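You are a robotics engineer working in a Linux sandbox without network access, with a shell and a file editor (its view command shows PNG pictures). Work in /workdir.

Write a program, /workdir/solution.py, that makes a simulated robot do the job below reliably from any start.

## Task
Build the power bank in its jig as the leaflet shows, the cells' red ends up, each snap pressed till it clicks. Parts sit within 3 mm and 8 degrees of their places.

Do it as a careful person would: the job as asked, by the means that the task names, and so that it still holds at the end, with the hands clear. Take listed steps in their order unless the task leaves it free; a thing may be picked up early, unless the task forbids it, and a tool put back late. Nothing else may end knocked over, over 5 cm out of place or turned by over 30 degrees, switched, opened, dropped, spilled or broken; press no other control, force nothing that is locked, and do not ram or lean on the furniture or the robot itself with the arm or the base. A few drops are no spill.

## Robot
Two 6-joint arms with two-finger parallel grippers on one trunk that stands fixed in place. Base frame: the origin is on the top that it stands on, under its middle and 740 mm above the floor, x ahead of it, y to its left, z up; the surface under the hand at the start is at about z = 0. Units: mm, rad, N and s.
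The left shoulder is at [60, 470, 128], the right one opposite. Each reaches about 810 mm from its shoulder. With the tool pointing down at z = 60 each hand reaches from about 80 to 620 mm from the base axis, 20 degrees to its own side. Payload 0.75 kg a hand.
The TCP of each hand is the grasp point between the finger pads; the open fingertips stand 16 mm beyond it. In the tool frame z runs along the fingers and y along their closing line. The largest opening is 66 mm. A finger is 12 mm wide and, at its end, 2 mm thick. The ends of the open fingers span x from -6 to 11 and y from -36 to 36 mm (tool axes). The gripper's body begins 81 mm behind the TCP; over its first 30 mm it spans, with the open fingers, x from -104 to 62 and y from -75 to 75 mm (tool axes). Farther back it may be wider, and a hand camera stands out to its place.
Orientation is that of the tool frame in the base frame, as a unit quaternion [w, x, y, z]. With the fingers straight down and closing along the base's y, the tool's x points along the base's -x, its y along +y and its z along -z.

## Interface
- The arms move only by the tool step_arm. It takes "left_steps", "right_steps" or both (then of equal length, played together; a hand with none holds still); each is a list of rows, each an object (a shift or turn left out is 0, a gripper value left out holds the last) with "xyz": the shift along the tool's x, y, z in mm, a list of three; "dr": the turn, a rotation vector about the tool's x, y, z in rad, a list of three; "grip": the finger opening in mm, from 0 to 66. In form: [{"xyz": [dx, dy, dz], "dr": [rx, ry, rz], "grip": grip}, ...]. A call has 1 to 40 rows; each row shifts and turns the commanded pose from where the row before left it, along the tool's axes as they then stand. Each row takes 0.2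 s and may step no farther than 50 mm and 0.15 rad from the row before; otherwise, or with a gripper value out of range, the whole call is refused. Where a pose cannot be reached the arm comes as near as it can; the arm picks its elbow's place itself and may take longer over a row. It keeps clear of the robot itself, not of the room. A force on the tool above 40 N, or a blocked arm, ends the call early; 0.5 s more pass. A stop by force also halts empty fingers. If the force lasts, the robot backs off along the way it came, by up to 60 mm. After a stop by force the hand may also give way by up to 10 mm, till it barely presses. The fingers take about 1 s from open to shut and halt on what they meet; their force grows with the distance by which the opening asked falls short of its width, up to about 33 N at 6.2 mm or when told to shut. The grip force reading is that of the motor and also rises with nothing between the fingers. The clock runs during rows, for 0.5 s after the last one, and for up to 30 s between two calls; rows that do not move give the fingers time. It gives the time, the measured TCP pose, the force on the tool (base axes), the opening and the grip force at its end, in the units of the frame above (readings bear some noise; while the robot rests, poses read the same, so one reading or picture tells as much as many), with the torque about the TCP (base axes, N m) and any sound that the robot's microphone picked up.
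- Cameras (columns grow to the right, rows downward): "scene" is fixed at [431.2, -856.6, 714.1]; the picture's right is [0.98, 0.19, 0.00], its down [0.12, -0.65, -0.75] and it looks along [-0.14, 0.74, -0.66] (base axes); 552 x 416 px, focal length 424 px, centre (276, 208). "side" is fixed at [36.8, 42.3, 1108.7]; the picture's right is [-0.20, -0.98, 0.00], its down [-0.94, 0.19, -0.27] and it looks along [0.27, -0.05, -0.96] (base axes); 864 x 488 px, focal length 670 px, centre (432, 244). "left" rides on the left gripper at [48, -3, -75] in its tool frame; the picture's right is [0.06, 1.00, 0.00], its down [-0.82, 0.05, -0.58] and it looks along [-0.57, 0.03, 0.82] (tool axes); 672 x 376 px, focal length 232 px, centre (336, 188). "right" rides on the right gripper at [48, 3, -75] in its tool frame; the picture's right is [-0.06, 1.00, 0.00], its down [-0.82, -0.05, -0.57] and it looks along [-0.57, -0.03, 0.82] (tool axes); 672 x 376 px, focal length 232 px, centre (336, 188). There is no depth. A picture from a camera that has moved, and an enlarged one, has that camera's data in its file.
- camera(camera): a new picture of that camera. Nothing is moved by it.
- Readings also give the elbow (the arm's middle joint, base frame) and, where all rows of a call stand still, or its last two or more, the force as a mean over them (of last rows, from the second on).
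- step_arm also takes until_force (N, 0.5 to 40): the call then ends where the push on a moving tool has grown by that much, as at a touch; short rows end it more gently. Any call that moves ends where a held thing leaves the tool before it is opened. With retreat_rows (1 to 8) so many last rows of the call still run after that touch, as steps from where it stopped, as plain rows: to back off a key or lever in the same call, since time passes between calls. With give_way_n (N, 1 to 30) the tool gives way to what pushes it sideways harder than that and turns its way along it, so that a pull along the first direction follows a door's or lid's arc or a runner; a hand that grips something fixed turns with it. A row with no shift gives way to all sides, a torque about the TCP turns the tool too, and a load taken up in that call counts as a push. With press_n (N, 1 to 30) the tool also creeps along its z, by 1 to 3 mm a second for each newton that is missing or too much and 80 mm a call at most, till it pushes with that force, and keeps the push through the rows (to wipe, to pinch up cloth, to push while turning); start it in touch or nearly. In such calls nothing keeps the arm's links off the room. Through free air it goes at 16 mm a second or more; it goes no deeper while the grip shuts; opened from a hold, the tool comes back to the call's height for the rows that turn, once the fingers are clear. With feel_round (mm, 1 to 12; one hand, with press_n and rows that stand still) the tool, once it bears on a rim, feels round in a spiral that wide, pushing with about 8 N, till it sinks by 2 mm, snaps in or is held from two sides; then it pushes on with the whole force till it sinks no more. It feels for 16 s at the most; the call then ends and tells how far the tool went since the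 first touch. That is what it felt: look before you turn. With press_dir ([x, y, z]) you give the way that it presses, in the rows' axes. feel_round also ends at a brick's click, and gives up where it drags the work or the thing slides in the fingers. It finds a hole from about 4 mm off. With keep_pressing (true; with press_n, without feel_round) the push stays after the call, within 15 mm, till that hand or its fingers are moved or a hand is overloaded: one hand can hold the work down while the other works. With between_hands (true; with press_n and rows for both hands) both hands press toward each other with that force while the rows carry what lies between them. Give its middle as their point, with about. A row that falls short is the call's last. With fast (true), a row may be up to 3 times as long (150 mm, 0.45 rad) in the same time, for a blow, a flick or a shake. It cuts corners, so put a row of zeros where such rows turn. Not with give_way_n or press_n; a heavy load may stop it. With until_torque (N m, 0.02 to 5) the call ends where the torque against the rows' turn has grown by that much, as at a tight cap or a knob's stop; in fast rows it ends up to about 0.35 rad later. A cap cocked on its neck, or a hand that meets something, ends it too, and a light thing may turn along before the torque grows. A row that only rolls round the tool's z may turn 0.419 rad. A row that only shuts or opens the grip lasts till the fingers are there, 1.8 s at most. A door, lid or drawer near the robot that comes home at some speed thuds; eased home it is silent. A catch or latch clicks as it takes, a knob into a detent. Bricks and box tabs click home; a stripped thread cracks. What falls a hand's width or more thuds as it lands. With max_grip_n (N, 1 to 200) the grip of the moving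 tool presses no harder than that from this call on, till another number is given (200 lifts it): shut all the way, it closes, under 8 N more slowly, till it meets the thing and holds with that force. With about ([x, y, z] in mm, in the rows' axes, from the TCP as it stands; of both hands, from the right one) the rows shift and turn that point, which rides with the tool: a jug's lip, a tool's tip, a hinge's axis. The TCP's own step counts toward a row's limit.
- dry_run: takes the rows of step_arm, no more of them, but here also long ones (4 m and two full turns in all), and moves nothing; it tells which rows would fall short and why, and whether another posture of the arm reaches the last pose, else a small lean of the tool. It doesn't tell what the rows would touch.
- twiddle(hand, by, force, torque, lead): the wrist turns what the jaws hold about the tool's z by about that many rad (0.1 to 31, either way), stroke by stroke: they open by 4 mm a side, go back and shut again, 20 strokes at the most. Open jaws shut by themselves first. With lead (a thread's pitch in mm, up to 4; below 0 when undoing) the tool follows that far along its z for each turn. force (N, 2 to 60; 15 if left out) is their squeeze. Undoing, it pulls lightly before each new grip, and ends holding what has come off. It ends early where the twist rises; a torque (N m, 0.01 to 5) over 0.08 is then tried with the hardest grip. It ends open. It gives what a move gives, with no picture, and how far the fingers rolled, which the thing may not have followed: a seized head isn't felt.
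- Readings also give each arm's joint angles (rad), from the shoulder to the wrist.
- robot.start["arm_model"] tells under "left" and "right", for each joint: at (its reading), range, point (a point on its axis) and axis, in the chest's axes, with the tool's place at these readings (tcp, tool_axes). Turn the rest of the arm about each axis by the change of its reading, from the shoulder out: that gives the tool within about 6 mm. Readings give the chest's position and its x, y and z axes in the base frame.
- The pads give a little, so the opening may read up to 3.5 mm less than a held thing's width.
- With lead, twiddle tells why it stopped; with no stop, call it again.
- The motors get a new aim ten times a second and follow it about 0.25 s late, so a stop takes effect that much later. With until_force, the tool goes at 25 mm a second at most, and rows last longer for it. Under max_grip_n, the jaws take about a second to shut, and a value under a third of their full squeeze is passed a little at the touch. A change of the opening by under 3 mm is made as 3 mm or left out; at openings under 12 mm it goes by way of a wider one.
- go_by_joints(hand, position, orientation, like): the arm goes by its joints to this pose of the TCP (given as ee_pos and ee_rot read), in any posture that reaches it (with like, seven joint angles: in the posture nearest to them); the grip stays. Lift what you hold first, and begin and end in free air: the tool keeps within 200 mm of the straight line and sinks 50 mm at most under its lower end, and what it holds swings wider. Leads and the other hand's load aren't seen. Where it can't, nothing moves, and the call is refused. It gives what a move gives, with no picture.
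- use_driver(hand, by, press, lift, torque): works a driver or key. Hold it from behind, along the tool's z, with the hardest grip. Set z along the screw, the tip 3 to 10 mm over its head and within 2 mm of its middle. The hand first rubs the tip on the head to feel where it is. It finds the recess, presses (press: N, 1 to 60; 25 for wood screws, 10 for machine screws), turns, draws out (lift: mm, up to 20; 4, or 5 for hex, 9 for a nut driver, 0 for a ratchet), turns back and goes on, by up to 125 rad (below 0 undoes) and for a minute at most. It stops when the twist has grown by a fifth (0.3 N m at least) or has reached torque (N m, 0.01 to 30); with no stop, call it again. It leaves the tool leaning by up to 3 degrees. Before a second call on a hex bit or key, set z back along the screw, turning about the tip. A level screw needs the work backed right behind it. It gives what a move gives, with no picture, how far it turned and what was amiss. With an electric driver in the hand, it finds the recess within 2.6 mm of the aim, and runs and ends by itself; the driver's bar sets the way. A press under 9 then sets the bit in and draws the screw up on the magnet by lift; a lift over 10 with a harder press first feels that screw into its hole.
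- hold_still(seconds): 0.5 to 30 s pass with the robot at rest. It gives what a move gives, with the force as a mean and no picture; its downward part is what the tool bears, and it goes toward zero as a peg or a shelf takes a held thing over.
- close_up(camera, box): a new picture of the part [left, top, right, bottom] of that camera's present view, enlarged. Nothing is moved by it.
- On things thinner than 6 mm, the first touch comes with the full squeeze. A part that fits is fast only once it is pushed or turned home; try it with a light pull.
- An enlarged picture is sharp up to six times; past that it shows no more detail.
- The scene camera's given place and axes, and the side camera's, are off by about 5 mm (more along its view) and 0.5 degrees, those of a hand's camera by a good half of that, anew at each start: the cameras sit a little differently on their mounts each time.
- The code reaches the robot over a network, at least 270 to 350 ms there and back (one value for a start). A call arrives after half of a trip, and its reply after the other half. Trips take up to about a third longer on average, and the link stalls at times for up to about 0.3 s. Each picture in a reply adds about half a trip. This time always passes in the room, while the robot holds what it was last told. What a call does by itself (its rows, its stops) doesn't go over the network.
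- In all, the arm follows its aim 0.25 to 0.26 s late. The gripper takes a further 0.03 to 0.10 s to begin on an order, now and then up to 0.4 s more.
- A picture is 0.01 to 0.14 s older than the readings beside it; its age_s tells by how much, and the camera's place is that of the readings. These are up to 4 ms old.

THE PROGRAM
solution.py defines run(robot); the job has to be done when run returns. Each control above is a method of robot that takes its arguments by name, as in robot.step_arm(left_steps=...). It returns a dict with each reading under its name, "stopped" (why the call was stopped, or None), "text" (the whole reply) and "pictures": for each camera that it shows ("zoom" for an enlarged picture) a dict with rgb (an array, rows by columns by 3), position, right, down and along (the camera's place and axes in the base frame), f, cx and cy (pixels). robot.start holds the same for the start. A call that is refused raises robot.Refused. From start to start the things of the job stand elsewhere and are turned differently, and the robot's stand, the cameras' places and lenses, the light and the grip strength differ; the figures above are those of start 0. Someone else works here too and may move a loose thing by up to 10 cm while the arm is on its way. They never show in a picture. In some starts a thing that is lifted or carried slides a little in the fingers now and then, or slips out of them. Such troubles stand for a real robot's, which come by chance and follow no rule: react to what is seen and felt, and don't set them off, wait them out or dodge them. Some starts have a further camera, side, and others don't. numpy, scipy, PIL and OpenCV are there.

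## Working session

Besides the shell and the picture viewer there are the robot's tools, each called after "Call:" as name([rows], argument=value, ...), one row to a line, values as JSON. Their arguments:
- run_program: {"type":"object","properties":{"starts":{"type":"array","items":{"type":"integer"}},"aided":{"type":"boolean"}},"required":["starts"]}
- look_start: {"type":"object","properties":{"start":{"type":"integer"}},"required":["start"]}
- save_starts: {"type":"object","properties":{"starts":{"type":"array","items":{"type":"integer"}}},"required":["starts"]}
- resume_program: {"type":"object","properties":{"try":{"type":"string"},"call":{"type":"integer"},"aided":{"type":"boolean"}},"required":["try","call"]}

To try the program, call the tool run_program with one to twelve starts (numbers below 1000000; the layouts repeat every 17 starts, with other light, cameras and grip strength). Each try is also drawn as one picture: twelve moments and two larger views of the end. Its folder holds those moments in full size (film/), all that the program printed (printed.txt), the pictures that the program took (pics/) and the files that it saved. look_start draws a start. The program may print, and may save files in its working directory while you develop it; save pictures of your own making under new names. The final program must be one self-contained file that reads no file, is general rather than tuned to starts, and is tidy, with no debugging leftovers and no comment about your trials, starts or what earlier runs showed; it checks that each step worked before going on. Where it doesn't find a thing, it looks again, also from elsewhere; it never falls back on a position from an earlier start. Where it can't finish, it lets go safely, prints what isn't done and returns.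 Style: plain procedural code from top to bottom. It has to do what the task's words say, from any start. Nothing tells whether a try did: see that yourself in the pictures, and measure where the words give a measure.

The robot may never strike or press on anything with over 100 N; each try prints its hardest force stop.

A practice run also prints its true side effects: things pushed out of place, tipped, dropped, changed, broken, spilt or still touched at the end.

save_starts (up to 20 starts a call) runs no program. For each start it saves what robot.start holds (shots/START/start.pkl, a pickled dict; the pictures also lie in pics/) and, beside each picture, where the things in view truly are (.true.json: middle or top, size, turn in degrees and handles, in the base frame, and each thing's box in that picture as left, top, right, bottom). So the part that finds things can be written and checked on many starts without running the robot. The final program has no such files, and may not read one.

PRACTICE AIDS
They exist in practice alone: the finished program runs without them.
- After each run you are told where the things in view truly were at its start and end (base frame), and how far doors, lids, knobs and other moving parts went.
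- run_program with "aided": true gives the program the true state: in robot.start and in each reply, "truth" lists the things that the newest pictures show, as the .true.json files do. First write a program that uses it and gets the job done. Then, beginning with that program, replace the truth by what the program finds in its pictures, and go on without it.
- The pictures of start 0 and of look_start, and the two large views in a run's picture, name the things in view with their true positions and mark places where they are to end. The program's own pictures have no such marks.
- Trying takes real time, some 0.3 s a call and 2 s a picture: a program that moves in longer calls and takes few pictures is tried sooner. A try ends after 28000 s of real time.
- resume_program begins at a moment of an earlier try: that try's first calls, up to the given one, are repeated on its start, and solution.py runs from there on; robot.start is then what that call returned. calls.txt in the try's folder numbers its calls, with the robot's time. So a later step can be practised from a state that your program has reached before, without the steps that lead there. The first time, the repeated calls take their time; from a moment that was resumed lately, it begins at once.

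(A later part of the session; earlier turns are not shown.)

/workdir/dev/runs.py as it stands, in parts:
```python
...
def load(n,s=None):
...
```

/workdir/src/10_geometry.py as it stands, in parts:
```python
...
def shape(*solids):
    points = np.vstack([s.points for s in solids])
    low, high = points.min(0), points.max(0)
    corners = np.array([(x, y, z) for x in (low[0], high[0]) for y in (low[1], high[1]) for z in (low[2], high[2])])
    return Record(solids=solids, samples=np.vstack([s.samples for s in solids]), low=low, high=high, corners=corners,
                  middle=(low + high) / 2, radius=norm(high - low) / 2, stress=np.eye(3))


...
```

Call:
run_program(starts=[91,92,93,94,95,96,97,98,99,100,101,102], aided=true)

```text
start 91: the program ran to its end; ended at 1236 s after 685 calls; force stops 0; side effects: none; picture: runs/028_start91/film.png
truly, at the start (base frame, mm): round cell middle [192.0, 27.0, 33.0], turned -38.0 degrees; round cell middle [391.0, -55.0, 33.0], turned 104.0 degrees; round cell middle [227.0, 151.0, 33.0], turned 27.0 degrees; round cell middle [123.0, 10.0, 33.0], turned 61.0 degrees; round cell middle [391.0, 72.0, 33.0], turned 80.0 degrees; round cell middle [223.0, -57.0, 33.0], turned 105.0 degrees; round cell middle [476.0, -56.0, 33.0], turned -179.0 degrees; round cell middle [231.0, -124.0, 33.0], turned -88.0 degrees; lower cell spacer middle [464.0, 61.0, 13.0], turned -78.0 degrees; upper cell spacer middle [498.0, 279.0, 11.0], turned -97.0 degrees; contact plate middle [274.0, -247.0, 14.0], turned -81.0 degrees; charging circuit middle [289.0, -379.0, 20.0], turned 124.0 degrees; charge display middle [196.0, -226.0, 18.0], turned -81.0 degrees; torch emitter middle [203.0, -276.0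, 18.0], turned -81.0 degrees; blue sleeve middle [464.0, -347.0, 28.0], turned -110.0 degrees; top cap middle [430.0, -195.0, 8.0], turned -117.0 degrees
truly, at the end (base frame, mm): round cell middle [305.0, -39.0, 42.0], turned -20.0 degrees; round cell middle [326.0, -17.0, 42.0], turned 69.0 degrees; round cell middle [326.0, -60.0, 42.0], turned 30.0 degrees; round cell middle [304.0, -82.0, 42.0], turned 70.0 degrees; round cell middle [325.0, -81.0, 42.0], turned 52.0 degrees; round cell middle [305.0, -60.0, 42.0], turned 132.0 degrees; round cell middle [326.0, -39.0, 42.0], turned -169.0 degrees; round cell middle [305.0, -18.0, 42.0], turned -96.0 degrees; lower cell spacer middle [315.0, -50.0, 23.0], turned -90.0 degrees; upper cell spacer middle [315.0, -49.0, 74.0], turned -90.0 degrees; contact plate middle [315.0, -49.0, 80.0], turned -90.0 degrees; charging circuit middle [315.0, -49.0, 89.0], turned -90.0 degrees; charge display middle [322.0, -62.0, 89.0], turned -90.0 degrees; blue sleeve middle [315.0, -50.0, 58.0], turned 90.0 degrees; top cap middle [315.0, -50.0, 102.0], turned -90.0 degrees; power knob middle [315.0, -86.0, 112.0], turned -57.0 degrees
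ALL DONE
wall 1451 cpu 81

start 92: the program ran to its end; ended at 1191 s after 697 calls; force stops 0; side effects: none; picture: runs/028_start92/film.png
truly, at the start (base frame, mm): round cell middle [127.0, -28.0, 33.0], turned -121.0 degrees; round cell middle [384.0, 223.0, 33.0], turned 32.0 degrees; round cell middle [344.0, 114.0, 33.0], turned -27.0 degrees; round cell middle [319.0, -1.0, 33.0], turned 102.0 degrees; round cell middle [133.0, 52.0, 33.0], turned -170.0 degrees; round cell middle [362.0, -51.0, 33.0], turned -128.0 degrees; round cell middle [314.0, 206.0, 33.0], turned -79.0 degrees; round cell middle [403.0, -15.0, 33.0], turned -174.0 degrees; lower cell spacer middle [80.0, 163.0, 13.0], turned -9.0 degrees; upper cell spacer middle [19.0, 317.0, 11.0], turned 92.0 degrees; contact plate middle [266.0, -216.0, 14.0], turned -90.0 degrees; charging circuit middle [373.0, -193.0, 8.0], turned -44.0 degrees; charge display middle [192.0, -184.0, 18.0], turned -90.0 degrees; torch emitter middle [192.0, -234.0, 18.0], turned -90.0 degrees; blue sleeve middle [429.0, -420.0, 28.0], turned -141.0 degrees; top cap middle [65.0, -302.0, 8.0], turned -34.0 degrees
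truly, at the end (base frame, mm): round cell middle [204.0, -17.0, 42.0], turned -137.0 degrees; round cell middle [225.0, -38.0, 42.0], turned 8.0 degrees; round cell middle [226.0, -81.0, 42.0], turned -45.0 degrees; round cell middle [205.0, -81.0, 42.0], turned 131.0 degrees; round cell middle [204.0, -38.0, 42.0], turned -153.0 degrees; round cell middle [204.0, -60.0, 42.0], turned -101.0 degrees; round cell middle [225.0, -17.0, 42.0], turned -61.0 degrees; round cell middle [226.0, -60.0, 42.0], turned -167.0 degrees; lower cell spacer middle [215.0, -49.0, 23.0], turned -90.0 degrees; upper cell spacer middle [215.0, -49.0, 74.0], turned -90.0 degrees; contact plate middle [215.0, -49.0, 80.0], turned -90.0 degrees; charging circuit middle [215.0, -49.0, 89.0], turned -89.0 degrees; charge display middle [222.0, -61.0, 89.0], turned -89.0 degrees; blue sleeve middle [215.0, -49.0, 58.0], turned 90.0 degrees; top cap middle [215.0, -49.0, 102.0], turned -90.0 degrees; power knob middle [215.0, -85.0, 112.0], turned -93.0 degrees
ALL DONE
wall 1446 cpu 87

start 93: the program ran to its end; ended at 1163 s after 667 calls; force stops 0; side effects: none; picture: runs/028_start93/film.png
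truly, at the start (base frame, mm): round cell middle [63.0, 92.0, 33.0], turned 79.0 degrees; round cell middle [157.0, -70.0, 33.0], turned 67.0 degrees; round cell middle [92.0, -24.0, 33.0], turned -12.0 degrees; round cell middle [367.0, -88.0, 33.0], turned -42.0 degrees; round cell middle [466.0, 108.0, 33.0], turned 28.0 degrees; round cell middle [387.0, 7.0, 33.0], turned -155.0 degrees; round cell middle [108.0, 238.0, 33.0], turned 170.0 degrees; round cell middle [399.0, 186.0, 33.0], turned 124.0 degrees; lower cell spacer middle [488.0, 324.0, 13.0], turned -18.0 degrees; upper cell spacer middle [392.0, 242.0, 11.0], turned 176.0 degrees; contact plate middle [299.0, -227.0, 14.0], turned -91.0 degrees; charging circuit middle [139.0, -193.0, 8.0], turned 48.0 degrees; charge display middle [225.0, -195.0, 18.0], turned -91.0 degrees; torch emitter middle [225.0, -245.0, 18.0], turned -91.0 degrees; blue sleeve middle [421.0, -204.0, 28.0], turned -151.0 degrees; top cap middle [387.0, -487.0, 8.0], turned 63.0 degrees
truly, at the end (base frame, mm): round cell middle [255.0, -82.0, 42.0], turned 45.0 degrees; round cell middle [254.0, -39.0, 42.0], turned 84.0 degrees; round cell middle [254.0, -18.0, 42.0], turned -77.0 degrees; round cell middle [254.0, -61.0, 42.0], turned -2.0 degrees; round cell middle [276.0, -83.0, 42.0], turned -5.0 degrees; round cell middle [275.0, -18.0, 42.0], turned 175.0 degrees; round cell middle [276.0, -39.0, 42.0], turned 172.0 degrees; round cell middle [276.0, -61.0, 42.0], turned 97.0 degrees; lower cell spacer middle [265.0, -50.0, 23.0], turned -90.0 degrees; upper cell spacer middle [265.0, -50.0, 74.0], turned 91.0 degrees; contact plate middle [266.0, -50.0, 80.0], turned -89.0 degrees; charging circuit middle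 [266.0, -50.0, 89.0], turned -89.0 degrees; charge display middle [273.0, -63.0, 89.0], turned -90.0 degrees; torch emitter middle [254.0, -69.0, 89.0], turned -121.0 degrees; blue sleeve middle [265.0, -50.0, 58.0], turned 90.0 degrees; top cap middle [265.0, -50.0, 102.0], turned -90.0 degrees
ALL DONE
wall 1371 cpu 83

start 94: the program ran to its end; ended at 1455 s after 816 calls; force stops 0; side effects: none; picture: runs/028_start94/film.png
truly, at the start (base frame, mm): round cell middle [149.0, 272.0, 33.0], turned -28.0 degrees; round cell middle [384.0, 64.0, 33.0], turned 59.0 degrees; round cell middle [297.0, 108.0, 9.0], turned 178.0 degrees; round cell middle [418.0, 166.0, 33.0], turned 156.0 degrees; round cell middle [280.0, 411.0, 33.0], turned -13.0 degrees; round cell middle [158.0, 137.0, 33.0], turned -64.0 degrees; round cell middle [360.0, 142.0, 33.0], turned 61.0 degrees; round cell middle [126.0, -25.0, 33.0], turned 138.0 degrees; lower cell spacer middle [450.0, -7.0, 13.0], turned 86.0 degrees; upper cell spacer middle [408.0, 256.0, 11.0], turned 128.0 degrees; contact plate middle [316.0, -166.0, 14.0], turned -90.0 degrees; charging circuit middle [407.0, -132.0, 8.0], turned -44.0 degrees; charge display middle [242.0, -134.0, 18.0], turned -90.0 degrees; torch emitter middle [242.0, -184.0, 18.0], turned -90.0 degrees; blue sleeve middle [435.0, -404.0, 28.0], turned -144.0 degrees; top cap middle [173.0, -311.0, 11.0], turned 146.0 degrees
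truly, at the end (base frame, mm): round cell middle [254.0, 11.0, 42.0], turned -48.0 degrees; round cell middle [275.0, 11.0, 42.0], turned 54.0 degrees; round cell middle [275.0, -32.0, 42.0], turned -55.0 degrees; round cell middle [275.0, -10.0, 42.0], turned 137.0 degrees; round cell middle [254.0, 33.0, 42.0], turned -56.0 degrees; round cell middle [254.0, -32.0, 42.0], turned -71.0 degrees; round cell middle [275.0, 33.0, 42.0], turned 116.0 degrees; round cell middle [254.0, -10.0, 42.0], turned 143.0 degrees; lower cell spacer middle [265.0, 1.0, 23.0], turned 90.0 degrees; upper cell spacer middle [264.0, 0.0, 74.0], turned 90.0 degrees; contact plate middle [264.0, 0.0, 80.0], turned -91.0 degrees; charging circuit middle [264.0, 0.0, 89.0], turned -91.0 degrees; charge display middle [271.0, -13.0, 89.0], turned -91.0 degrees; torch emitter middle [252.0, -19.0, 89.0], turned -123.0 degrees; blue sleeve middle [265.0, 0.0, 58.0], turned -90.0 degrees; top cap middle [264.0, 0.0, 102.0], turned -90.0 degrees
ALL DONE
wall 1662 cpu 101

start 95: the program ran to its end; ended at 1319 s after 750 calls; force stops 0; side effects: none; picture: runs/028_start95/film.png
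truly, at the start (base frame, mm): round cell middle [406.0, 207.0, 33.0], turned -15.0 degrees; round cell middle [472.0, -110.0, 33.0], turned 77.0 degrees; round cell middle [401.0, 386.0, 33.0], turned -58.0 degrees; round cell middle [396.0, 320.0, 33.0], turned -88.0 degrees; round cell middle [282.0, 71.0, 33.0], turned 102.0 degrees; round cell middle [397.0, 108.0, 33.0], turned -31.0 degrees; round cell middle [406.0, 40.0, 33.0], turned -85.0 degrees; round cell middle [213.0, 4.0, 33.0], turned 31.0 degrees; lower cell spacer middle [495.0, 16.0, 13.0], turned 33.0 degrees; upper cell spacer middle [508.0, 252.0, 11.0], turned -72.0 degrees; contact plate middle [375.0, -260.0, 14.0], turned -91.0 degrees; charging circuit middle [226.0, -161.0, 8.0], turned 123.0 degrees; charge display middle [301.0, -228.0, 18.0], turned -91.0 degrees; torch emitter middle [301.0, -278.0, 18.0], turned -91.0 degrees; blue sleeve middle [495.0, -244.0, 28.0], turned -5.0 degrees; top cap middle [88.0, -246.0, 8.0], turned -122.0 degrees
truly, at the end (base frame, mm): round cell middle [326.0, -17.0, 42.0], turned -31.0 degrees; round cell middle [305.0, -38.0, 42.0], turned 129.0 degrees; round cell middle [326.0, -38.0, 42.0], turned -96.0 degrees; round cell middle [327.0, -60.0, 42.0], turned -126.0 degrees; round cell middle [305.0, -60.0, 42.0], turned 127.0 degrees; round cell middle [327.0, -81.0, 42.0], turned -42.0 degrees; round cell middle [305.0, -81.0, 42.0], turned -52.0 degrees; round cell middle [305.0, -17.0, 42.0], turned 23.0 degrees; lower cell spacer middle [316.0, -49.0, 23.0], turned 90.0 degrees; upper cell spacer middle [316.0, -49.0, 74.0], turned -90.0 degrees; contact plate middle [315.0, -49.0, 80.0], turned -90.0 degrees; charging circuit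 middle [315.0, -49.0, 89.0], turned -91.0 degrees; charge display middle [322.0, -62.0, 89.0], turned -90.0 degrees; torch emitter middle [303.0, -68.0, 89.0], turned -33.0 degrees; blue sleeve middle [316.0, -49.0, 58.0], turned -90.0 degrees; top cap middle [316.0, -49.0, 102.0], turned -90.0 degrees
ALL DONE
wall 1620 cpu 86

start 96: the program ran to its end; ended at 1139 s after 660 calls; force stops 0; side effects: none; picture: runs/028_start96/film.png
truly, at the start (base frame, mm): round cell middle [471.0, 179.0, 33.0], turned -72.0 degrees; round cell middle [498.0, 291.0, 33.0], turned 148.0 degrees; round cell middle [372.0, 59.0, 33.0], turned -104.0 degrees; round cell middle [420.0, 7.0, 33.0], turned -123.0 degrees; round cell middle [468.0, -118.0, 33.0], turned -168.0 degrees; round cell middle [409.0, -106.0, 33.0], turned 21.0 degrees; round cell middle [384.0, 158.0, 33.0], turned -40.0 degrees; round cell middle [169.0, -149.0, 33.0], turned -28.0 degrees; lower cell spacer middle [140.0, 208.0, 13.0], turned -12.0 degrees; upper cell spacer middle [438.0, 379.0, 11.0], turned 98.0 degrees; contact plate middle [366.0, -216.0, 14.0], turned -90.0 degrees; charging circuit middle [204.0, -373.0, 8.0], turned -66.0 degrees; charge display middle [292.0, -184.0, 18.0], turned -90.0 degrees; torch emitter middle [292.0, -234.0, 18.0], turned -90.0 degrees; blue sleeve middle [509.0, -312.0, 28.0], turned -13.0 degrees; top cap middle [320.0, -477.0, 8.0], turned 40.0 degrees
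truly, at the end (base frame, mm): round cell middle [326.0, -18.0, 42.0], turned -101.0 degrees; round cell middle [326.0, -40.0, 42.0], turned 123.0 degrees; round cell middle [326.0, -61.0, 42.0], turned -106.0 degrees; round cell middle [305.0, -83.0, 42.0], turned -91.0 degrees; round cell middle [305.0, -40.0, 42.0], turned 68.0 degrees; round cell middle [327.0, -83.0, 42.0], turned -50.0 degrees; round cell middle [305.0, -18.0, 42.0], turned -40.0 degrees; lower cell spacer middle [315.0, -51.0, 23.0], turned -90.0 degrees; upper cell spacer middle [316.0, -50.0, 74.0], turned 91.0 degrees; contact plate middle [316.0, -50.0, 80.0], turned -89.0 degrees; charging circuit middle [316.0, -50.0, 89.0], turned -89.0 degrees; charge display middle [324.0, -63.0, 89.0], turned -89.0 degrees; torch emitter middle [305.0, -69.0, 89.0], turned -117.0 degrees; blue sleeve middle [315.0, -51.0, 58.0], turned -90.0 degrees; top cap middle [315.0, -50.0, 103.0], turned -90.0 degrees; power knob middle [315.0, -86.0, 113.0], turned -57.0 degrees
ALL DONE
wall 1364 cpu 79

start 97: the program ran to its end; ended at 1581 s after 874 calls; force stops 0; side effects: none; picture: runs/028_start97/film.png
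truly, at the start (base frame, mm): round cell middle [190.0, 362.0, 33.0], turned -103.0 degrees; round cell middle [191.0, 143.0, 33.0], turned 18.0 degrees; round cell middle [178.0, -142.0, 33.0], turned 51.0 degrees; round cell middle [213.0, -72.0, 33.0], turned 121.0 degrees; round cell middle [482.0, -25.0, 33.0], turned -127.0 degrees; round cell middle [215.0, 104.0, 33.0], turned -155.0 degrees; round cell middle [403.0, -39.0, 33.0], turned 29.0 degrees; round cell middle [419.0, -115.0, 33.0], turned -126.0 degrees; lower cell spacer middle [401.0, 372.0, 13.0], turned 54.0 degrees; upper cell spacer middle [437.0, 146.0, 11.0], turned 160.0 degrees; contact plate middle [366.0, -216.0, 14.0], turned -90.0 degrees; charging circuit middle [197.0, -323.0, 8.0], turned -17.0 degrees; charge display middle [292.0, -184.0, 18.0], turned -90.0 degrees; torch emitter middle [292.0, -234.0, 18.0], turned -90.0 degrees; blue sleeve middle [328.0, -479.0, 28.0], turned -153.0 degrees; top cap middle [478.0, -331.0, 8.0], turned -13.0 degrees
truly, at the end (base frame, mm): round cell middle [327.0, -82.0, 42.0], turned 57.0 degrees; round cell middle [326.0, -39.0, 42.0], turned 59.0 degrees; round cell middle [304.0, -18.0, 42.0], turned 34.0 degrees; round cell middle [304.0, -39.0, 42.0], turned 141.0 degrees; round cell middle [326.0, -60.0, 42.0], turned -124.0 degrees; round cell middle [326.0, -17.0, 42.0], turned 152.0 degrees; round cell middle [305.0, -82.0, 42.0], turned 67.0 degrees; round cell middle [305.0, -60.0, 42.0], turned -84.0 degrees; lower cell spacer middle [316.0, -50.0, 23.0], turned -90.0 degrees; upper cell spacer middle [316.0, -49.0, 74.0], turned 91.0 degrees; contact plate middle [316.0, -49.0, 80.0], turned -89.0 degrees; charging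 circuit middle [316.0, -49.0, 89.0], turned -90.0 degrees; charge display middle [323.0, -62.0, 89.0], turned -89.0 degrees; torch emitter middle [304.0, -68.0, 89.0], turned -30.0 degrees; blue sleeve middle [315.0, -50.0, 58.0], turned -90.0 degrees; top cap middle [315.0, -50.0, 102.0], turned -89.0 degrees
ALL DONE
wall 1819 cpu 97

start 98: the program ran to its end; ended at 1124 s after 658 calls; force stops 0; side effects: none; picture: runs/028_start98/film.png
truly, at the start (base frame, mm): round cell middle [527.0, 254.0, 33.0], turned -50.0 degrees; round cell middle [87.0, 168.0, 33.0], turned -136.0 degrees; round cell middle [409.0, -148.0, 33.0], turned -146.0 degrees; round cell middle [187.0, -78.0, 33.0], turned -95.0 degrees; round cell middle [436.0, 155.0, 33.0], turned -96.0 degrees; round cell middle [269.0, -213.0, 12.0], turned -154.0 degrees; round cell middle [340.0, 56.0, 33.0], turned -173.0 degrees; round cell middle [175.0, -11.0, 33.0], turned -165.0 degrees; lower cell spacer middle [386.0, -20.0, 13.0], turned 95.0 degrees; upper cell spacer middle [346.0, 285.0, 11.0], turned -2.0 degrees; contact plate middle [314.0, -286.0, 14.0], turned -87.0 degrees; charging circuit middle [361.0, -218.0, 10.0], turned -4.0 degrees; charge display middle [239.0, -258.0, 18.0], turned -87.0 degrees; torch emitter middle [242.0, -308.0, 18.0], turned -87.0 degrees; blue sleeve middle [496.0, -481.0, 28.0], turned -13.0 degrees; top cap middle [112.0, -197.0, 8.0], turned -89.0 degrees
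truly, at the end (base frame, mm): round cell middle [277.0, -88.0, 42.0], turned -104.0 degrees; round cell middle [277.0, -67.0, 42.0], turned -131.0 degrees; round cell middle [255.0, -110.0, 42.0], turned -109.0 degrees; round cell middle [255.0, -67.0, 42.0], turned -110.0 degrees; round cell middle [277.0, -110.0, 42.0], turned -129.0 degrees; round cell middle [277.0, -131.0, 42.0], turned 124.0 degrees; round cell middle [255.0, -132.0, 42.0], turned -143.0 degrees; round cell middle [255.0, -88.0, 42.0], turned -147.0 degrees; lower cell spacer middle [266.0, -99.0, 23.0], turned 90.0 degrees; upper cell spacer middle [266.0, -99.0, 74.0], turned 90.0 degrees; contact plate middle [265.0, -98.0, 80.0], turned -89.0 degrees; charging circuit middle [265.0, -98.0, 89.0], turned -89.0 degrees; charge display middle [273.0, -111.0, 89.0], turned -89.0 degrees; torch emitter middle [254.0, -117.0, 89.0], turned -46.0 degrees; blue sleeve middle [265.0, -100.0, 58.0], turned -90.0 degrees; top cap middle [265.0, -100.0, 102.0], turned -89.0 degrees
ALL DONE
wall 1369 cpu 87

start 99: the program ran to its end; ended at 1340 s after 725 calls; force stops 0; side effects: none; picture: runs/028_start99/film.png
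truly, at the start (base frame, mm): round cell middle [287.0, 69.0, 33.0], turned -92.0 degrees; round cell middle [320.0, 109.0, 33.0], turned -91.0 degrees; round cell middle [424.0, 257.0, 33.0], turned -70.0 degrees; round cell middle [378.0, 124.0, 33.0], turned -86.0 degrees; round cell middle [117.0, -44.0, 33.0], turned 29.0 degrees; round cell middle [129.0, 38.0, 33.0], turned -70.0 degrees; round cell middle [403.0, 175.0, 33.0], turned 16.0 degrees; round cell middle [123.0, 276.0, 33.0], turned 53.0 degrees; lower cell spacer middle [33.0, 126.0, 13.0], turned -22.0 degrees; upper cell spacer middle [205.0, 356.0, 11.0], turned -160.0 degrees; contact plate middle [300.0, -248.0, 14.0], turned -85.0 degrees; charging circuit middle [419.0, -165.0, 8.0], turned 109.0 degrees; charge display middle [224.0, -224.0, 18.0], turned -85.0 degrees; torch emitter middle [228.0, -273.0, 18.0], turned -85.0 degrees; blue sleeve middle [-43.0, -196.0, 28.0], turned 47.0 degrees; top cap middle [380.0, 30.0, 8.0], turned -36.0 degrees
truly, at the end (base frame, mm): round cell middle [204.0, -82.0, 42.0], turned -77.0 degrees; round cell middle [204.0, -61.0, 42.0], turned -128.0 degrees; round cell middle [226.0, -39.0, 42.0], turned -146.0 degrees; round cell middle [226.0, -82.0, 42.0], turned -107.0 degrees; round cell middle [204.0, -18.0, 42.0], turned 27.0 degrees; round cell middle [204.0, -39.0, 42.0], turned -60.0 degrees; round cell middle [226.0, -60.0, 42.0], turned -11.0 degrees; round cell middle [226.0, -17.0, 42.0], turned 100.0 degrees; lower cell spacer middle [215.0, -50.0, 23.0], turned -90.0 degrees; upper cell spacer middle [215.0, -50.0, 74.0], turned -90.0 degrees; contact plate middle [216.0, -49.0, 80.0], turned -89.0 degrees; charging circuit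 middle [215.0, -49.0, 89.0], turned -89.0 degrees; charge display middle [223.0, -62.0, 89.0], turned -89.0 degrees; blue sleeve middle [215.0, -50.0, 58.0], turned -90.0 degrees; top cap middle [215.0, -50.0, 102.0], turned -90.0 degrees; power knob middle [215.0, -86.0, 112.0], turned -36.0 degrees
ALL DONE
wall 1522 cpu 83

start 100: the program ran to its end; ended at 1249 s after 719 calls; force stops 0; side effects: none; picture: runs/028_start100/film.png
truly, at the start (base frame, mm): round cell middle [550.0, 306.0, 33.0], turned -45.0 degrees; round cell middle [243.0, 80.0, 33.0], turned 40.0 degrees; round cell middle [493.0, 77.0, 33.0], turned 143.0 degrees; round cell middle [157.0, 7.0, 33.0], turned -159.0 degrees; round cell middle [213.0, 144.0, 33.0], turned -172.0 degrees; round cell middle [384.0, 157.0, 33.0], turned -13.0 degrees; round cell middle [110.0, 191.0, 33.0], turned 123.0 degrees; round cell middle [195.0, 28.0, 33.0], turned -12.0 degrees; lower cell spacer middle [415.0, 76.0, 13.0], turned -54.0 degrees; upper cell spacer middle [396.0, 469.0, 11.0], turned -117.0 degrees; contact plate middle [367.0, -98.0, 14.0], turned -90.0 degrees; charging circuit middle [183.0, -207.0, 8.0], turned -177.0 degrees; charge display middle [293.0, -67.0, 18.0], turned -90.0 degrees; torch emitter middle [293.0, -117.0, 18.0], turned -90.0 degrees; blue sleeve middle [502.0, -201.0, 28.0], turned 70.0 degrees; top cap middle [232.0, -358.0, 8.0], turned 26.0 degrees
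truly, at the end (base frame, mm): round cell middle [325.0, 61.0, 42.0], turned -69.0 degrees; round cell middle [304.0, 61.0, 42.0], turned 15.0 degrees; round cell middle [326.0, 18.0, 42.0], turned 139.0 degrees; round cell middle [325.0, 40.0, 42.0], turned -105.0 degrees; round cell middle [305.0, 41.0, 42.0], turned 165.0 degrees; round cell middle [325.0, 83.0, 42.0], turned 42.0 degrees; round cell middle [304.0, 83.0, 42.0], turned 149.0 degrees; round cell middle [305.0, 19.0, 42.0], turned -11.0 degrees; lower cell spacer middle [315.0, 51.0, 23.0], turned -90.0 degrees; upper cell spacer middle [315.0, 51.0, 74.0], turned 90.0 degrees; contact plate middle [315.0, 52.0, 80.0], turned -90.0 degrees; charging circuit middle [315.0, 52.0, 89.0], turned -90.0 degrees; charge display middle [323.0, 39.0, 89.0], turned -89.0 degrees; torch emitter middle [304.0, 33.0, 89.0], turned -106.0 degrees; blue sleeve middle [314.0, 51.0, 58.0], turned -90.0 degrees; top cap middle [314.0, 51.0, 102.0], turned -90.0 degrees
ALL DONE
wall 1458 cpu 99

start 101: the program ran to its end; ended at 1499 s after 840 calls; force stops 0; side effects: none; picture: runs/028_start101/film.png
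truly, at the start (base frame, mm): round cell middle [205.0, 206.0, 33.0], turned 27.0 degrees; round cell middle [364.0, 177.0, 33.0], turned -171.0 degrees; round cell middle [123.0, -35.0, 33.0], turned 49.0 degrees; round cell middle [373.0, 235.0, 33.0], turned -82.0 degrees; round cell middle [403.0, 185.0, 33.0], turned -57.0 degrees; round cell middle [161.0, 279.0, 33.0], turned 69.0 degrees; round cell middle [148.0, 86.0, 33.0], turned -43.0 degrees; round cell middle [373.0, 354.0, 33.0], turned -18.0 degrees; lower cell spacer middle [457.0, 368.0, 13.0], turned -80.0 degrees; upper cell spacer middle [423.0, 75.0, 11.0], turned 90.0 degrees; contact plate middle [337.0, -95.0, 14.0], turned -90.0 degrees; charging circuit middle [163.0, -240.0, 8.0], turned -20.0 degrees; charge display middle [264.0, -63.0, 18.0], turned -90.0 degrees; torch emitter middle [263.0, -113.0, 18.0], turned -90.0 degrees; blue sleeve middle [483.0, -229.0, 28.0], turned -110.0 degrees; top cap middle [337.0, -214.0, 14.0], turned -90.0 degrees
truly, at the end (base frame, mm): round cell middle [275.0, 89.0, 42.0], turned 63.0 degrees; round cell middle [253.0, 67.0, 42.0], turned 123.0 degrees; round cell middle [275.0, 67.0, 42.0], turned 63.0 degrees; round cell middle [253.0, 89.0, 42.0], turned -137.0 degrees; round cell middle [274.0, 132.0, 42.0], turned -10.0 degrees; round cell middle [253.0, 132.0, 42.0], turned 66.0 degrees; round cell middle [253.0, 110.0, 42.0], turned -56.0 degrees; round cell middle [275.0, 110.0, 42.0], turned -68.0 degrees; lower cell spacer middle [264.0, 99.0, 23.0], turned -90.0 degrees; upper cell spacer middle [264.0, 99.0, 74.0], turned 91.0 degrees; contact plate middle [264.0, 99.0, 80.0], turned -90.0 degrees; charging circuit middle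 [264.0, 99.0, 89.0], turned -90.0 degrees; charge display middle [271.0, 86.0, 89.0], turned -91.0 degrees; torch emitter middle [252.0, 81.0, 89.0], turned -90.0 degrees; blue sleeve middle [264.0, 100.0, 58.0], turned -90.0 degrees; top cap middle [264.0, 100.0, 102.0], turned -90.0 degrees
ALL DONE
wall 1964 cpu 99

start 102: the program ran to its end; ended at 1386 s after 756 calls; force stops 0; side effects: none; picture: runs/028_start102/film.png
truly, at the start (base frame, mm): round cell middle [364.0, 40.0, 33.0], turned 65.0 degrees; round cell middle [174.0, -39.0, 33.0], turned 133.0 degrees; round cell middle [113.0, -165.0, 33.0], turned 7.0 degrees; round cell middle [354.0, -38.0, 33.0], turned 136.0 degrees; round cell middle [336.0, 125.0, 33.0], turned -76.0 degrees; round cell middle [294.0, 343.0, 33.0], turned 125.0 degrees; round cell middle [552.0, 160.0, 33.0], turned -55.0 degrees; round cell middle [183.0, 5.0, 33.0], turned -178.0 degrees; lower cell spacer middle [423.0, 104.0, 13.0], turned 166.0 degrees; upper cell spacer middle [373.0, 265.0, 11.0], turned -130.0 degrees; contact plate middle [339.0, -266.0, 14.0], turned -84.0 degrees; charging circuit middle [476.0, -296.0, 8.0], turned 67.0 degrees; charge display middle [262.0, -243.0, 18.0], turned -84.0 degrees; torch emitter middle [267.0, -292.0, 18.0], turned -84.0 degrees; blue sleeve middle [511.0, -422.0, 28.0], turned 22.0 degrees; top cap middle [430.0, -49.0, 8.0], turned -85.0 degrees
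truly, at the end (base frame, mm): round cell middle [276.0, -68.0, 42.0], turned 31.0 degrees; round cell middle [254.0, -68.0, 42.0], turned 124.0 degrees; round cell middle [254.0, -89.0, 42.0], turned 10.0 degrees; round cell middle [254.0, -132.0, 42.0], turned 164.0 degrees; round cell middle [276.0, -111.0, 42.0], turned -104.0 degrees; round cell middle [275.0, -89.0, 42.0], turned 103.0 degrees; round cell middle [276.0, -132.0, 42.0], turned -102.0 degrees; round cell middle [254.0, -111.0, 42.0], turned -168.0 degrees; lower cell spacer middle [265.0, -100.0, 23.0], turned 90.0 degrees; upper cell spacer middle [265.0, -100.0, 74.0], turned -89.0 degrees; contact plate middle [265.0, -99.0, 80.0], turned -90.0 degrees; charging circuit middle [265.0, -99.0, 89.0], turned -88.0 degrees; charge display middle [273.0, -112.0, 89.0], turned -88.0 degrees; torch emitter middle [254.0, -119.0, 89.0], turned -29.0 degrees; blue sleeve middle [265.0, -100.0, 58.0], turned 90.0 degrees; top cap middle [265.0, -100.0, 102.0], turned -90.0 degrees
ALL DONE
wall 1597 cpu 87
```

```bash
cd /workdir && bash dev/sb.sh 028 2>&1 | cut -c1-220 | head -80; cat dev/sb.sh; cat src/20_shapes.py
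```

```text
== 028_start100 419
390 there is no way to move charging circuit; 
== 028_start101 490
602 sleeve does not go in; 
== 028_start102 430
351 upper spacer has slid to fingertips; 368 upper spacer is not where it was; 
== 028_start91 403

== 028_start92 407
274 cell slipped out of hand; 
== 028_start93 398
566 there is no way to move top cap; 
== 028_start94 452
316 fingers do not get round cell; 645 sleeve does not go in; 
== 028_start95 434

== 028_start96 399

== 028_start97 502
655 top cap does not go in; 
== 028_start98 405

== 028_start99 413

for d in /workdir/runs/$1_*; do echo "== ${d##*/} $(grep -c . $d/notes.txt)"; grep "SETBACK\|lies other\|gone\|Error" $d/notes.txt | sed 's/SETBACK //; s/the //g' | cut -c1-70 | awk '{k=$0; sub(/^[0-9]+ /,"",k); if(k!=p) printf "%s; ",$0; p=k}'; echo; done

# ---------------------------------------------------------------- the things of the job
# Each origin lies in the middle of the underside; x runs to the right of the leaflet's view from above.

TABLE, STEEL, WHITE, BLACK = (120, 155, 125), (175, 175, 172), (205, 202, 190), (28, 28, 28)
GREEN, RED, YELLOW, ORANGE = (45, 130, 62), (180, 62, 54), (200, 182, 78), (190, 100, 48)
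PORT, TEAL, PAD, NAVY = (45, 60, 165), (85, 115, 125), (55, 100, 140), (20, 65, 125)
BOARD, GREY, SOOT, CARD = (36, 92, 52), (66, 66, 70), (42, 42, 42), (160, 122, 70)
SOCKETS = [(21.5 * (i - 1.5), 21.5 * (j - 0.5)) for j in range(2) for i in range(4)]
CORNERS = [(sx, sy) for sx in (-1, 1) for sy in (-1, 1)]
SIDES = (-1, 1)
ROUND = 1000
QUARTERS = (0, 90, 180, 270)


def surround(length, width, section, colour):
    """Four walls round the footprint of the spacers."""
    return [wall(0, 0, heading, length if heading % 180 else width, np.add(section, (23.5 if heading % 180 else 45, 0)), colour)
            for heading in QUARTERS]


JIG = part("jig", 2, STEEL, block(0, 0, 150, 103.8, 0, 6, STEEL, 6),
           *[disc(65 * sx, 42 * sy, 8.6, 6, 8, STEEL) for sx, sy in CORNERS],
           *surround(88, 48, [(6.9, 6), (6.9, 14.5), (16, 14.5), (16, 6)], STEEL),
           *surround(88, 48, [(5.4, 6), (5.4, 12), (6.9, 14.45), (6.9, 6)], SOOT),
           block(0, 0, 100, 57, 6, 10, (50, 50, 50), 4), *surround(94, 51, [(2, 10), (2, 16), (5, 16), (5, 10)], SOOT),
           *surround(93, 50, [(0.5, 10), (0.5, 19.2), (1.6, 21), (1.9, 21), (2.9, 19.2), (2.9, 10)], BLACK),
           *[disc(x, y, 12, 10, 10.1, STEEL) for x, y in SOCKETS])
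LOWER = part("lower spacer", 2, SOOT, block(0, 0, 90, 47, 0, 26, GREY),
             *[disc(x, y, 20.9, 26, 26.05, BLACK) for x, y in SOCKETS])
CELL = part("cell", ROUND, GREEN, disc(0, 0, 18.1, 0, 64.65, GREEN, 1), disc(0, 0, 18.2, 57.4, 61.2, (170, 60, 35)),
            disc(0, 0, 14.7, 64.65, 64.75, WHITE), disc(0, 0, 8, 64.75, 64.9, (150, 150, 148)),
            disc(0, 0, 15.5, -0.1, 0.3, (130, 130, 125)))
UPPER = part("upper spacer", 2, ORANGE, block(0, 0, 90, 47, 0, 15, ORANGE),
             *[disc(x, y, 6.2, 15, 15.05, STEEL) for x, y in SOCKETS], *[disc(39 * s, 0, 5, 15, 22, ORANGE, 1) for s in SIDES])
PLATE = part("contact plate", 2, YELLOW, block(0, 0, 88, 44, 0, 3, YELLOW),
             *[block(0, 10.75 * s, 68, 6, 3, 3.05, (150, 148, 145)) for s in SIDES],
             *[disc(39 * s, 0, 6.6, 3, 3.05, (90, 85, 75)) for s in SIDES],
             *[rib(0, 17 * s, heading, 30, 6, 3, BLACK) for s in SIDES for heading in (0, 180)],
             *[rib(27 * s, 0, heading, 20, 6, 3, BLACK) for s in SIDES for heading in (90, 270)])
CIRCUIT = part("charging circuit", 1, BOARD, block(0, 0, 60, 40, 0, 2.2, BOARD),
               *[block(-19, 9 * s, 13.8, 7, 2.2, 14.7, (50, 85, 60)) for s in SIDES],
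               *[block(-19, 9 * s, 13.8, 7, 14.7, 14.75, STEEL) for s in SIDES],
               *[block(-19, 9 * s, 12, 5.3, 14.75, 14.8, PORT) for s in SIDES],
               block(-2.4, -12.5, 8.5, 8.5, 2.2, 6.3, (72, 72, 72)),
               *[rib(13, 7, heading, 12, 16, 2.2, BLACK) for heading in (0, 180)],
               *[rib(13 + 9 * s, 7, heading, 8, 6, 2.2, BLACK) for s in SIDES for heading in (90, 270)],
               *[rib(19, -12, heading, 6, 12, 2.2, BLACK) for heading in QUARTERS])
DISPLAY = part("charge display", 1, (50, 58, 60), block(0, 0, 24, 16, 0, 11, WHITE, 1),
               block(0, 0, 22, 14, 11, 11.05, BLACK), block(7.2, -2, 3, 4, 11.05, 11.1, TEAL),
               *[block(x, 0, 5.2, 8.6, 11.05, 11.1, (62, 80, 86), 2) for x in (-5.5, 1)])
EMITTER = part("torch emitter", ROUND, (210, 198, 85), disc(0, 0, 11.9, 0, 11, STEEL, 0.5), disc(0, 0, 9.6, 11, 11.05, (210, 198, 85)))
SLEEVE = part("sleeve", 2, NAVY,
              *[prism([(a * x, s * y) for a in SIDES for x, y in ((48.2, 26.7), (49.4, 27.9), (48, 28.5))], 0, 84, NAVY) for s in SIDES],
              *[prism([(s * x, a * y) for a in SIDES for x, y in ((48.2, 26.7), (49.4, 27.9), (50, 26.5))], 0, 84, NAVY) for s in SIDES])
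CAP = part("top cap", 1, SOOT, block(0, 0, 94.6, 51.6, 0, 5.5, BLACK), block(0, 0, 100, 57, 5.5, 13.5, SOOT, 2),
           *[block(-19, 9 * s, 15.2, 8.2, 13.6, 13.7, STEEL) for s in SIDES],
           *[block(-19, 9 * s, 12.4, 5.8, 13.7, 13.8, PORT) for s in SIDES],
           block(13, 7, 24, 16, 13.6, 13.7, TEAL, 2), disc(19, -12, 11, 13.6, 13.7, (210, 198, 85)),
           *[rib(36, 0, heading, 6.5, 13, 13.5, SOOT) for heading in QUARTERS])
KNOB = part("red knob", ROUND, RED, disc(0, 0, 13.1, 0, 7, RED))
for vivid in (CELL, UPPER, SLEEVE, KNOB):
    vivid.stress = 3 * np.eye(3) - 2.6 / 3  # at their edges a step in hue counts for more than one in brightness

PADS = {CAP: (60, 36.3, 76, 35), CIRCUIT: (72.5, -37.7, 50, 30), PLATE: (-59.6, 36, 66, 28), DISPLAY: (-90.3, -38, 17, 11),
        EMITTER: (-40.3, -38, 8.4, 8.4), KNOB: (4.8, -38, 9, 9)}
TRAY = part("tray", 1, STEEL, block(0, 0, 222, 132, 0, 3, STEEL, 6), *[block(*pad, 3, 12, PAD) for pad in PADS.values()])
TRAY.samples = np.vstack([piece.samples for piece in TRAY.solids[:3]])
RACK = part("rack", 2, WHITE, block(0, 0, 186, 85, 0, 19, WHITE),
            *[disc(46.7 * (i - 1.5), 23.35 * s, 19.2, 19, 19.05, (110, 108, 100)) for i in range(4) for s in SIDES])
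LEAFLET = part("leaflet", 1, WHITE, solid([(211 * s, y, z) for s in SIDES for y, z in ((0, 0), (150, 259), (153, 0))], WHITE))
CARTON = part("carton", 2, CARD, block(0, 0, 220, 160, 0, 130, CARD))
ARM_BASE = part("arm base", 1, SOOT, disc(0, 0, 236, 0, 6, SOOT), disc(0, 0, 160, 6, 90, SOOT), disc(0, 0, 170, 90, 170, SOOT))
MAST = part("mast", 1, GREY, disc(0, 0, 104, 0, 45, GREY), block(0, 0, 70, 70, 45, 105, GREY),
            *[solid([(36 - 0.364 * z + 26 * sx, 26 * sy, z) for z in (low, low + 70) for sx, sy in CORNERS], GREY, 20)
              for low in range(100, 600, 70)])

# One finger, in the tool's axes with the jaws shut; the other is its mirror image.
WEDGE = [(9.5, 0, 16), (9.6, 1.5, 16), (-0.2, 0, 16), (-0.2, 1.5, 16),
         (24.5, 7.6, -57.6), (24, 36.2, -57.6), (-28.1, 8.1, -57.6), (-24, 36.2, -57.6)]
KNUCKLE = [(16 + 10.5 * math.cos(a), y, -49 + 10.5 * math.sin(a)) for a in np.arange(12) * math.pi / 6 for y in (7, 29)]
SLIDE = [(x, y, z) for x in (-25, 22) for y in (7.5, 33) for z in (-57.6, -80)]
FINGERS = {side: shape(*[solid(np.array(points) * [1, side, 1], (30, 35, 30)) for points in (WEDGE, KNUCKLE, SLIDE)])
           for side in SIDES}
TIP, GRIP_POINT = np.array([4.6, 0, 16]), np.array([4.6, 0, 10])


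def fingers(tool, opening):
    return [thing(FINGERS[side], tool @ frame(Y * side * opening / 2)) for side in SIDES]
```

View /workdir/runs/028_start96/film.png

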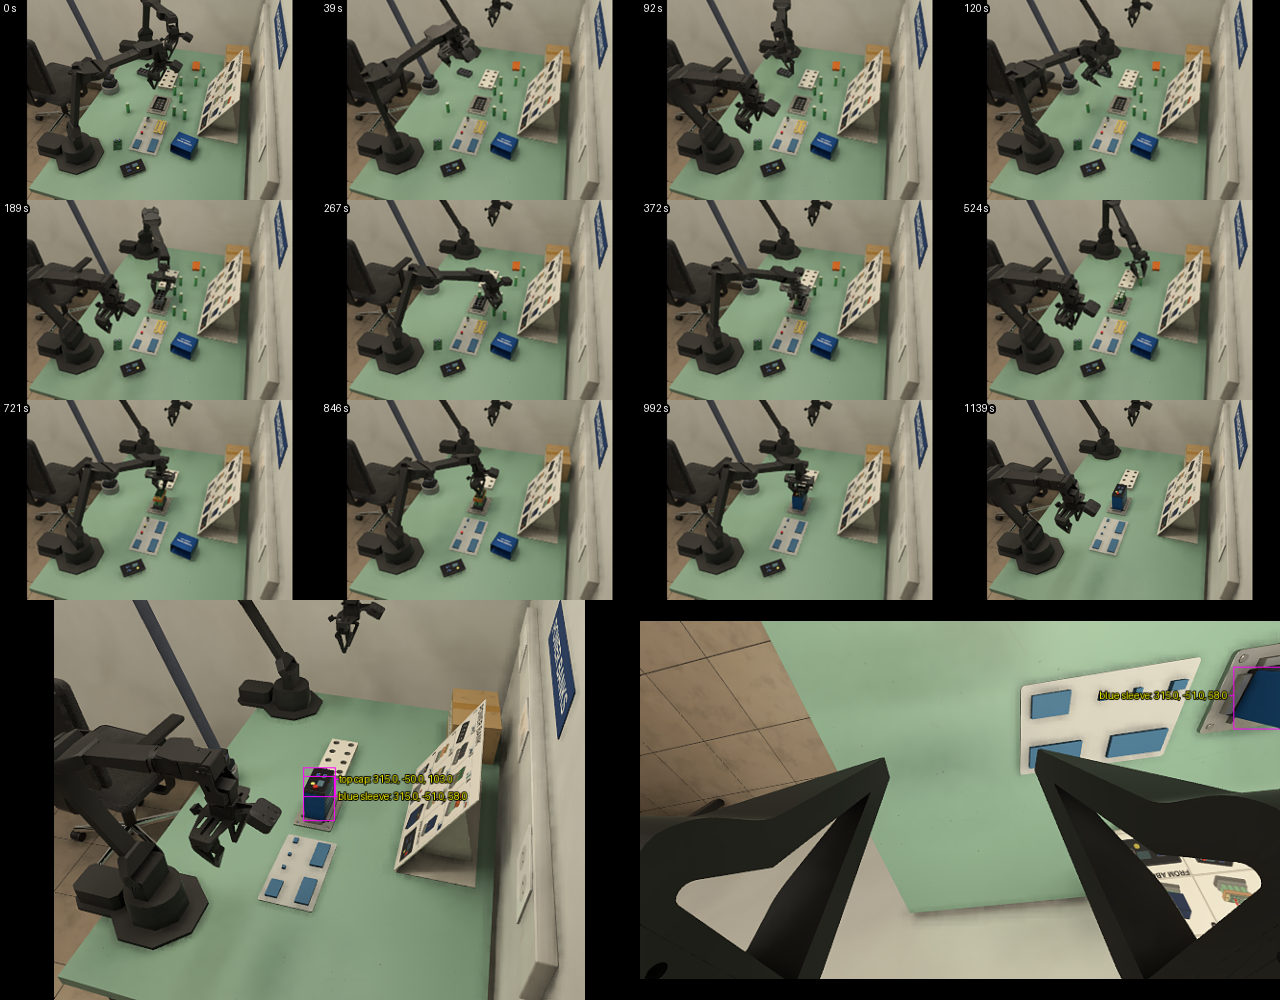

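```bash
cd /workdir && cat dev/base.py | head -40; ls runs/028_start96 | head -20; head -c 600 runs/028_start96/calls.txt; cat dev/tp.py
```

```text
import numpy as np, pickle, math, time
from scipy.spatial.transform import Rotation as Rot
def q2R(q): return Rot.from_quat([q[1],q[2],q[3],q[0]]).as_matrix()
def R2q(R):
    q=Rot.from_matrix(R).as_quat(); return [float(q[3]),float(q[0]),float(q[1]),float(q[2])]
def rv(v): return Rot.from_rotvec(v).as_matrix()
def lg(R): return Rot.from_matrix(R).as_rotvec()
def T(R=None,p=(0,0,0)):
    M=np.eye(4)
    if R is not None: M[:3,:3]=R
    M[:3,3]=p; return M
def inv(M):
    return T(M[:3,:3].T,-M[:3,:3].T@M[:3,3])
DOWN=np.diag([-1.,1,-1])
def Rz(a): return rv([0,0,a])
def Rx(a): return rv([a,0,0])
def Ry(a): return rv([0,a,0])
D=math.pi/180
class Log:
    def __init__(s,robot):
        s.tag=None; s.robot=robot; s.start=robot.start; s.Refused=robot.Refused; s.log=[('start',{},s.strip(robot.start))]; s.tag=None
    def strip(s,r):
        r=dict(r); r['pictures']={k:{a:b for a,b in v.items() if a!='rgb'} for k,v in r.get('pictures',{}).items()}; r['tag']=getattr(s,'tag',None); r['wall']=time.time(); return r
    def __getattr__(s,n):
        def f(**k):
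            r=getattr(s.robot,n)(**k); s.log.append((n,k,s.strip(r))); return r
        return f
    def save(s): pickle.dump(s.log,open('log.pkl','wb'))
def pose(r,h): return T(q2R(r[h+'_ee_rot']),r[h+'_ee_pos'])
def rows_to(A,B,step=35,turn=0.12,n=None):
    w=lg(A[:3,:3].T@B[:3,:3]); d=B[:3,3]-A[:3,3]
    n=n or max(1,math.ceil(np.linalg.norm(d)/step),math.ceil(np.linalg.norm(w)/turn))
    return [{"xyz":((A[:3,:3]@rv(w*i/n)).T@d/n).tolist(),"dr":(w/n).tolist()} for i in range(n)]
class Arm:
    def __init__(s,robot,h): s.r=robot; s.h=h; s.cmd=pose(robot.start,h); s.last=robot.start
    def go(s,B,still=1,grip=None,step=35,**k):
        rows=rows_to(s.cmd,B,step)+[{} for _ in range(still)]
        if grip is not None: rows[0]['grip']=grip
        s.last=s.r.step_arm(**{s.h+'_steps':rows},**k); s.cmd=B.copy(); return s.last
    def pose(s): return pose(s.last,s.h)
calls.txt
film
film.png
log.pkl
notes.txt
pics
printed.txt
solution.py
v
1 1.0 s go_by_joints
2 5.0 s step_arm
3 6.0 s go_by_joints
4 9.5 s step_arm
5 9.8 s close_up
6 12.0 s step_arm
7 12.3 s close_up
8 14.5 s step_arm
9 14.8 s close_up
10 16.9 s step_arm
11 17.2 s close_up
12 19.4 s step_arm
13 19.7 s close_up
14 21.9 s step_arm
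15 22.2 s close_up
16 24.4 s step_arm
17 24.7 s close_up
18 29.1 s step_arm
19 33.9 s step_arm
20 34.2 s close_up
21 36.4 s step_arm
22 36.7 s close_up
23 38.9 s step_arm
24 39.2 s close_up
25 41.6 s step_arm
26 41.9 s close_up
27 44.0 s step_arm
28 44.4 s close_up
29 46.5 s step_arm
30 47.0 s close_up
31 49.2 s step_arm
32 49.5 s close_uimport sys,pickle,glob,numpy as np
# tp.py run first last names... : reading and truth per call
d=glob.glob('/workdir/runs/%s*'%sys.argv[1])[0]; L=pickle.load(open(d+'/log.pkl','rb'))
for i in range(int(sys.argv[2]),int(sys.argv[3])+1):
    n,k,r=L[i]; h='left' if 'left_steps' in k or k.get('hand')=='left' else 'right'
    if h+'_ee_pos' in r and n!='close_up':
        print(i,r[h+'_ee_pos'],r[h+'_force'],[(t['name'][:5],[int(x) for x in t['centre']],t['tilt']) for w in sys.argv[4:] for t in r.get('truth') or [] if w in t['name']],r.get('heard') or '')
```

```bash
cd /workdir && cat > dev/snaps.py <<'E'
import sys,pickle,glob,collections
for d in sorted(glob.glob('/workdir/runs/%s_*'%sys.argv[1])):
    L=pickle.load(open(d+'/log.pkl','rb'))
    h=[(i,r['heard']) for i,(n,k,r) in enumerate(L) if r.get('heard')]
    print(d[-8:],' '.join('%d:%s'%x for x in h))
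    if len(sys.argv)>2:
        t=[r['truth'] for n,k,r in L if r.get('truth')][-1]; print(t)
E
python3 dev/snaps.py 028; python3 - <<'E'
import pickle
L=pickle.load(open('/workdir/runs/028_start96/log.pkl','rb'))
seen={}
for n,k,r in L:
    for t in r.get('truth') or []: seen[t['name']]=t
for t in seen.values(): print(t)
E
```

```text
start100 430:snap 472:snap 502:snap 615:snap 670:snap 709:snap
start101 415:snap 464:snap 504:snap 729:snap 786:snap 830:snap
start102 495:snap 529:snap 578:snap 653:snap 708:snap 746:snap
_start91 428:snap 469:snap 499:snap 558:snap 634:snap 675:snap
_start92 457:snap 496:snap 524:snap 591:snap 647:snap 687:snap
_start93 419:snap 457:snap 496:snap 560:snap 620:snap 657:snap
_start94 460:snap 487:snap 539:snap 709:snap 761:snap 806:snap
_start95 469:snap 508:snap 556:snap 636:snap 693:snap 740:snap
_start96 430:snap 462:snap 494:snap 568:snap 613:snap 650:snap
_start97 442:snap 481:snap 522:snap 588:snap 824:snap 864:snap
_start98 433:snap 475:snap 501:snap 563:snap 613:snap 649:snap
_start99 435:snap 476:snap 520:snap 613:snap 673:snap 715:snap
{'name': 'round cell', 'centre': [305.0, -18.0, 42.0], 'size': [18.0, 18.0, 65.0], 'yaw': -40.0, 'tilt': 0, 'foot_top_z': [10.0, 75.0]}
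{'name': 'lower cell spacer', 'centre': [315.0, -51.0, 23.0], 'size': [90.0, 47.0, 26.0], 'yaw': -90.0, 'tilt': 0, 'foot_top_z': [10.0, 36.0]}
{'name': 'upper cell spacer', 'centre': [316.0, -50.0, 74.0], 'size': [90.0, 47.0, 22.0], 'yaw': 91.0, 'tilt': 0, 'foot_top_z': [63.0, 85.0]}
{'name': 'contact plate', 'centre': [316.0, -50.0, 80.0], 'size': [88.0, 44.0, 5.0], 'yaw': -89.0, 'tilt': 0, 'foot_top_z': [78.0, 83.0]}
{'name': 'charging circuit', 'centre': [316.0, -50.0, 89.0], 'size': [60.0, 40.0, 15.0], 'yaw': -89.0, 'tilt': 0, 'foot_top_z': [81.0, 96.0]}
{'name': 'charge display', 'centre': [324.0, -63.0, 89.0], 'size': [24.0, 16.0, 11.0], 'yaw': -89.0, 'tilt': 0, 'foot_top_z': [84.0, 95.0]}
{'name': 'torch emitter', 'centre': [305.0, -69.0, 89.0], 'size': [12.0, 12.0, 11.0], 'yaw': -117.0, 'tilt': 0, 'foot_top_z': [84.0, 95.0]}
{'name': 'blue sleeve', 'centre': [315.0, -51.0, 58.0], 'size': [100.0, 57.0, 84.0], 'yaw': -90.0, 'tilt': 0, 'foot_top_z': [16.0, 100.0]}
{'name': 'top cap', 'centre': [315.0, -50.0, 103.0], 'size': [100.0, 57.0, 15.0], 'yaw': -90.0, 'tilt': 0, 'foot_top_z': [95.0, 111.0]}
```

```bash
cd /workdir && grep -h "sight torch\|sight red\|held red\|held torch" runs/028_start96/notes.txt | cut -c1-120; grep "seated" runs/028_start96/notes.txt | tail -3
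```

```text
439 sight torch emitter 0.58 0.64 [-2.6  0.5 -1.3  0.3 -0.  -0. ] #112
441 sight torch emitter 0.46 0.54 [-0.1 -0.2  1.1  0.5 -0.2 -0.1] #113
446 held torch emitter 0.67 19.10 [-0.1 -0.1  0.7 -0.1  0.   0. ] 8.26 #114
448 held torch emitter 0.88 42.05 [ 0.4  0.1 -1.   0.   0.1  0. ] 7.56 #115
453 held torch emitter 0.86 43.69 [-0.1 -0.   0.2 -0.1  0.   0. ] 8.55 #117
620 sight red knob 0.88 0.95 [-0.1  1.5  1.1  0.  -0.1 -0.4] #159
622 sight red knob 0.83 0.95 [-0.2 -0.1  0.3  0.1 -0.2  0.6] #160
626 held red knob 0.90 29.04 [-0.3 -0.2  0.   0.  -0.   0. ] 5.10 #161
628 held red knob 0.90 30.65 [ 0.4  0.  -0.5  0.1  0.  -0. ] 5.10 #162
633 held red knob 0.90 31.66 [ 0.2  0.  -0.5  0.   0.  -0. ] 5.63 #164
642 sight red knob 0.82 0.91 [ 0.9 -0.6  0.2  0.  -0.  -0. ] #168
616 seated 0.88 [-0.2  0.1 -0.   0.3  0.   0.1] #158
639 seated 0.96 [ 0.9 -1.1  2.9  1.2  0.8 -0. ] #167
655 seated 0.94 [0.1 0.1 0.2 1.5 2.1 0.3] #170
```

```bash
cd /workdir && python3 - <<'E'
import pickle,cv2,numpy as np
ims=[]
for n in (113,115,160,162,168,170):
    d=pickle.load(open('runs/028_start96/v/%d.pkl'%n,'rb')); im=cv2.imdecode(d['jpg'],1)[...,::-1]
    s=400/max(im.shape[:2]); im=cv2.resize(im,None,fx=s,fy=s,interpolation=cv2.INTER_CUBIC); c=np.zeros((400,400,3),np.uint8); c[:im.shape[0],:im.shape[1]]=im; ims.append(c)
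cv2.imwrite('view/a.png',np.vstack([np.hstack(ims[:3]),np.hstack(ims[3:])]))
E
```

```text
(no output)
```

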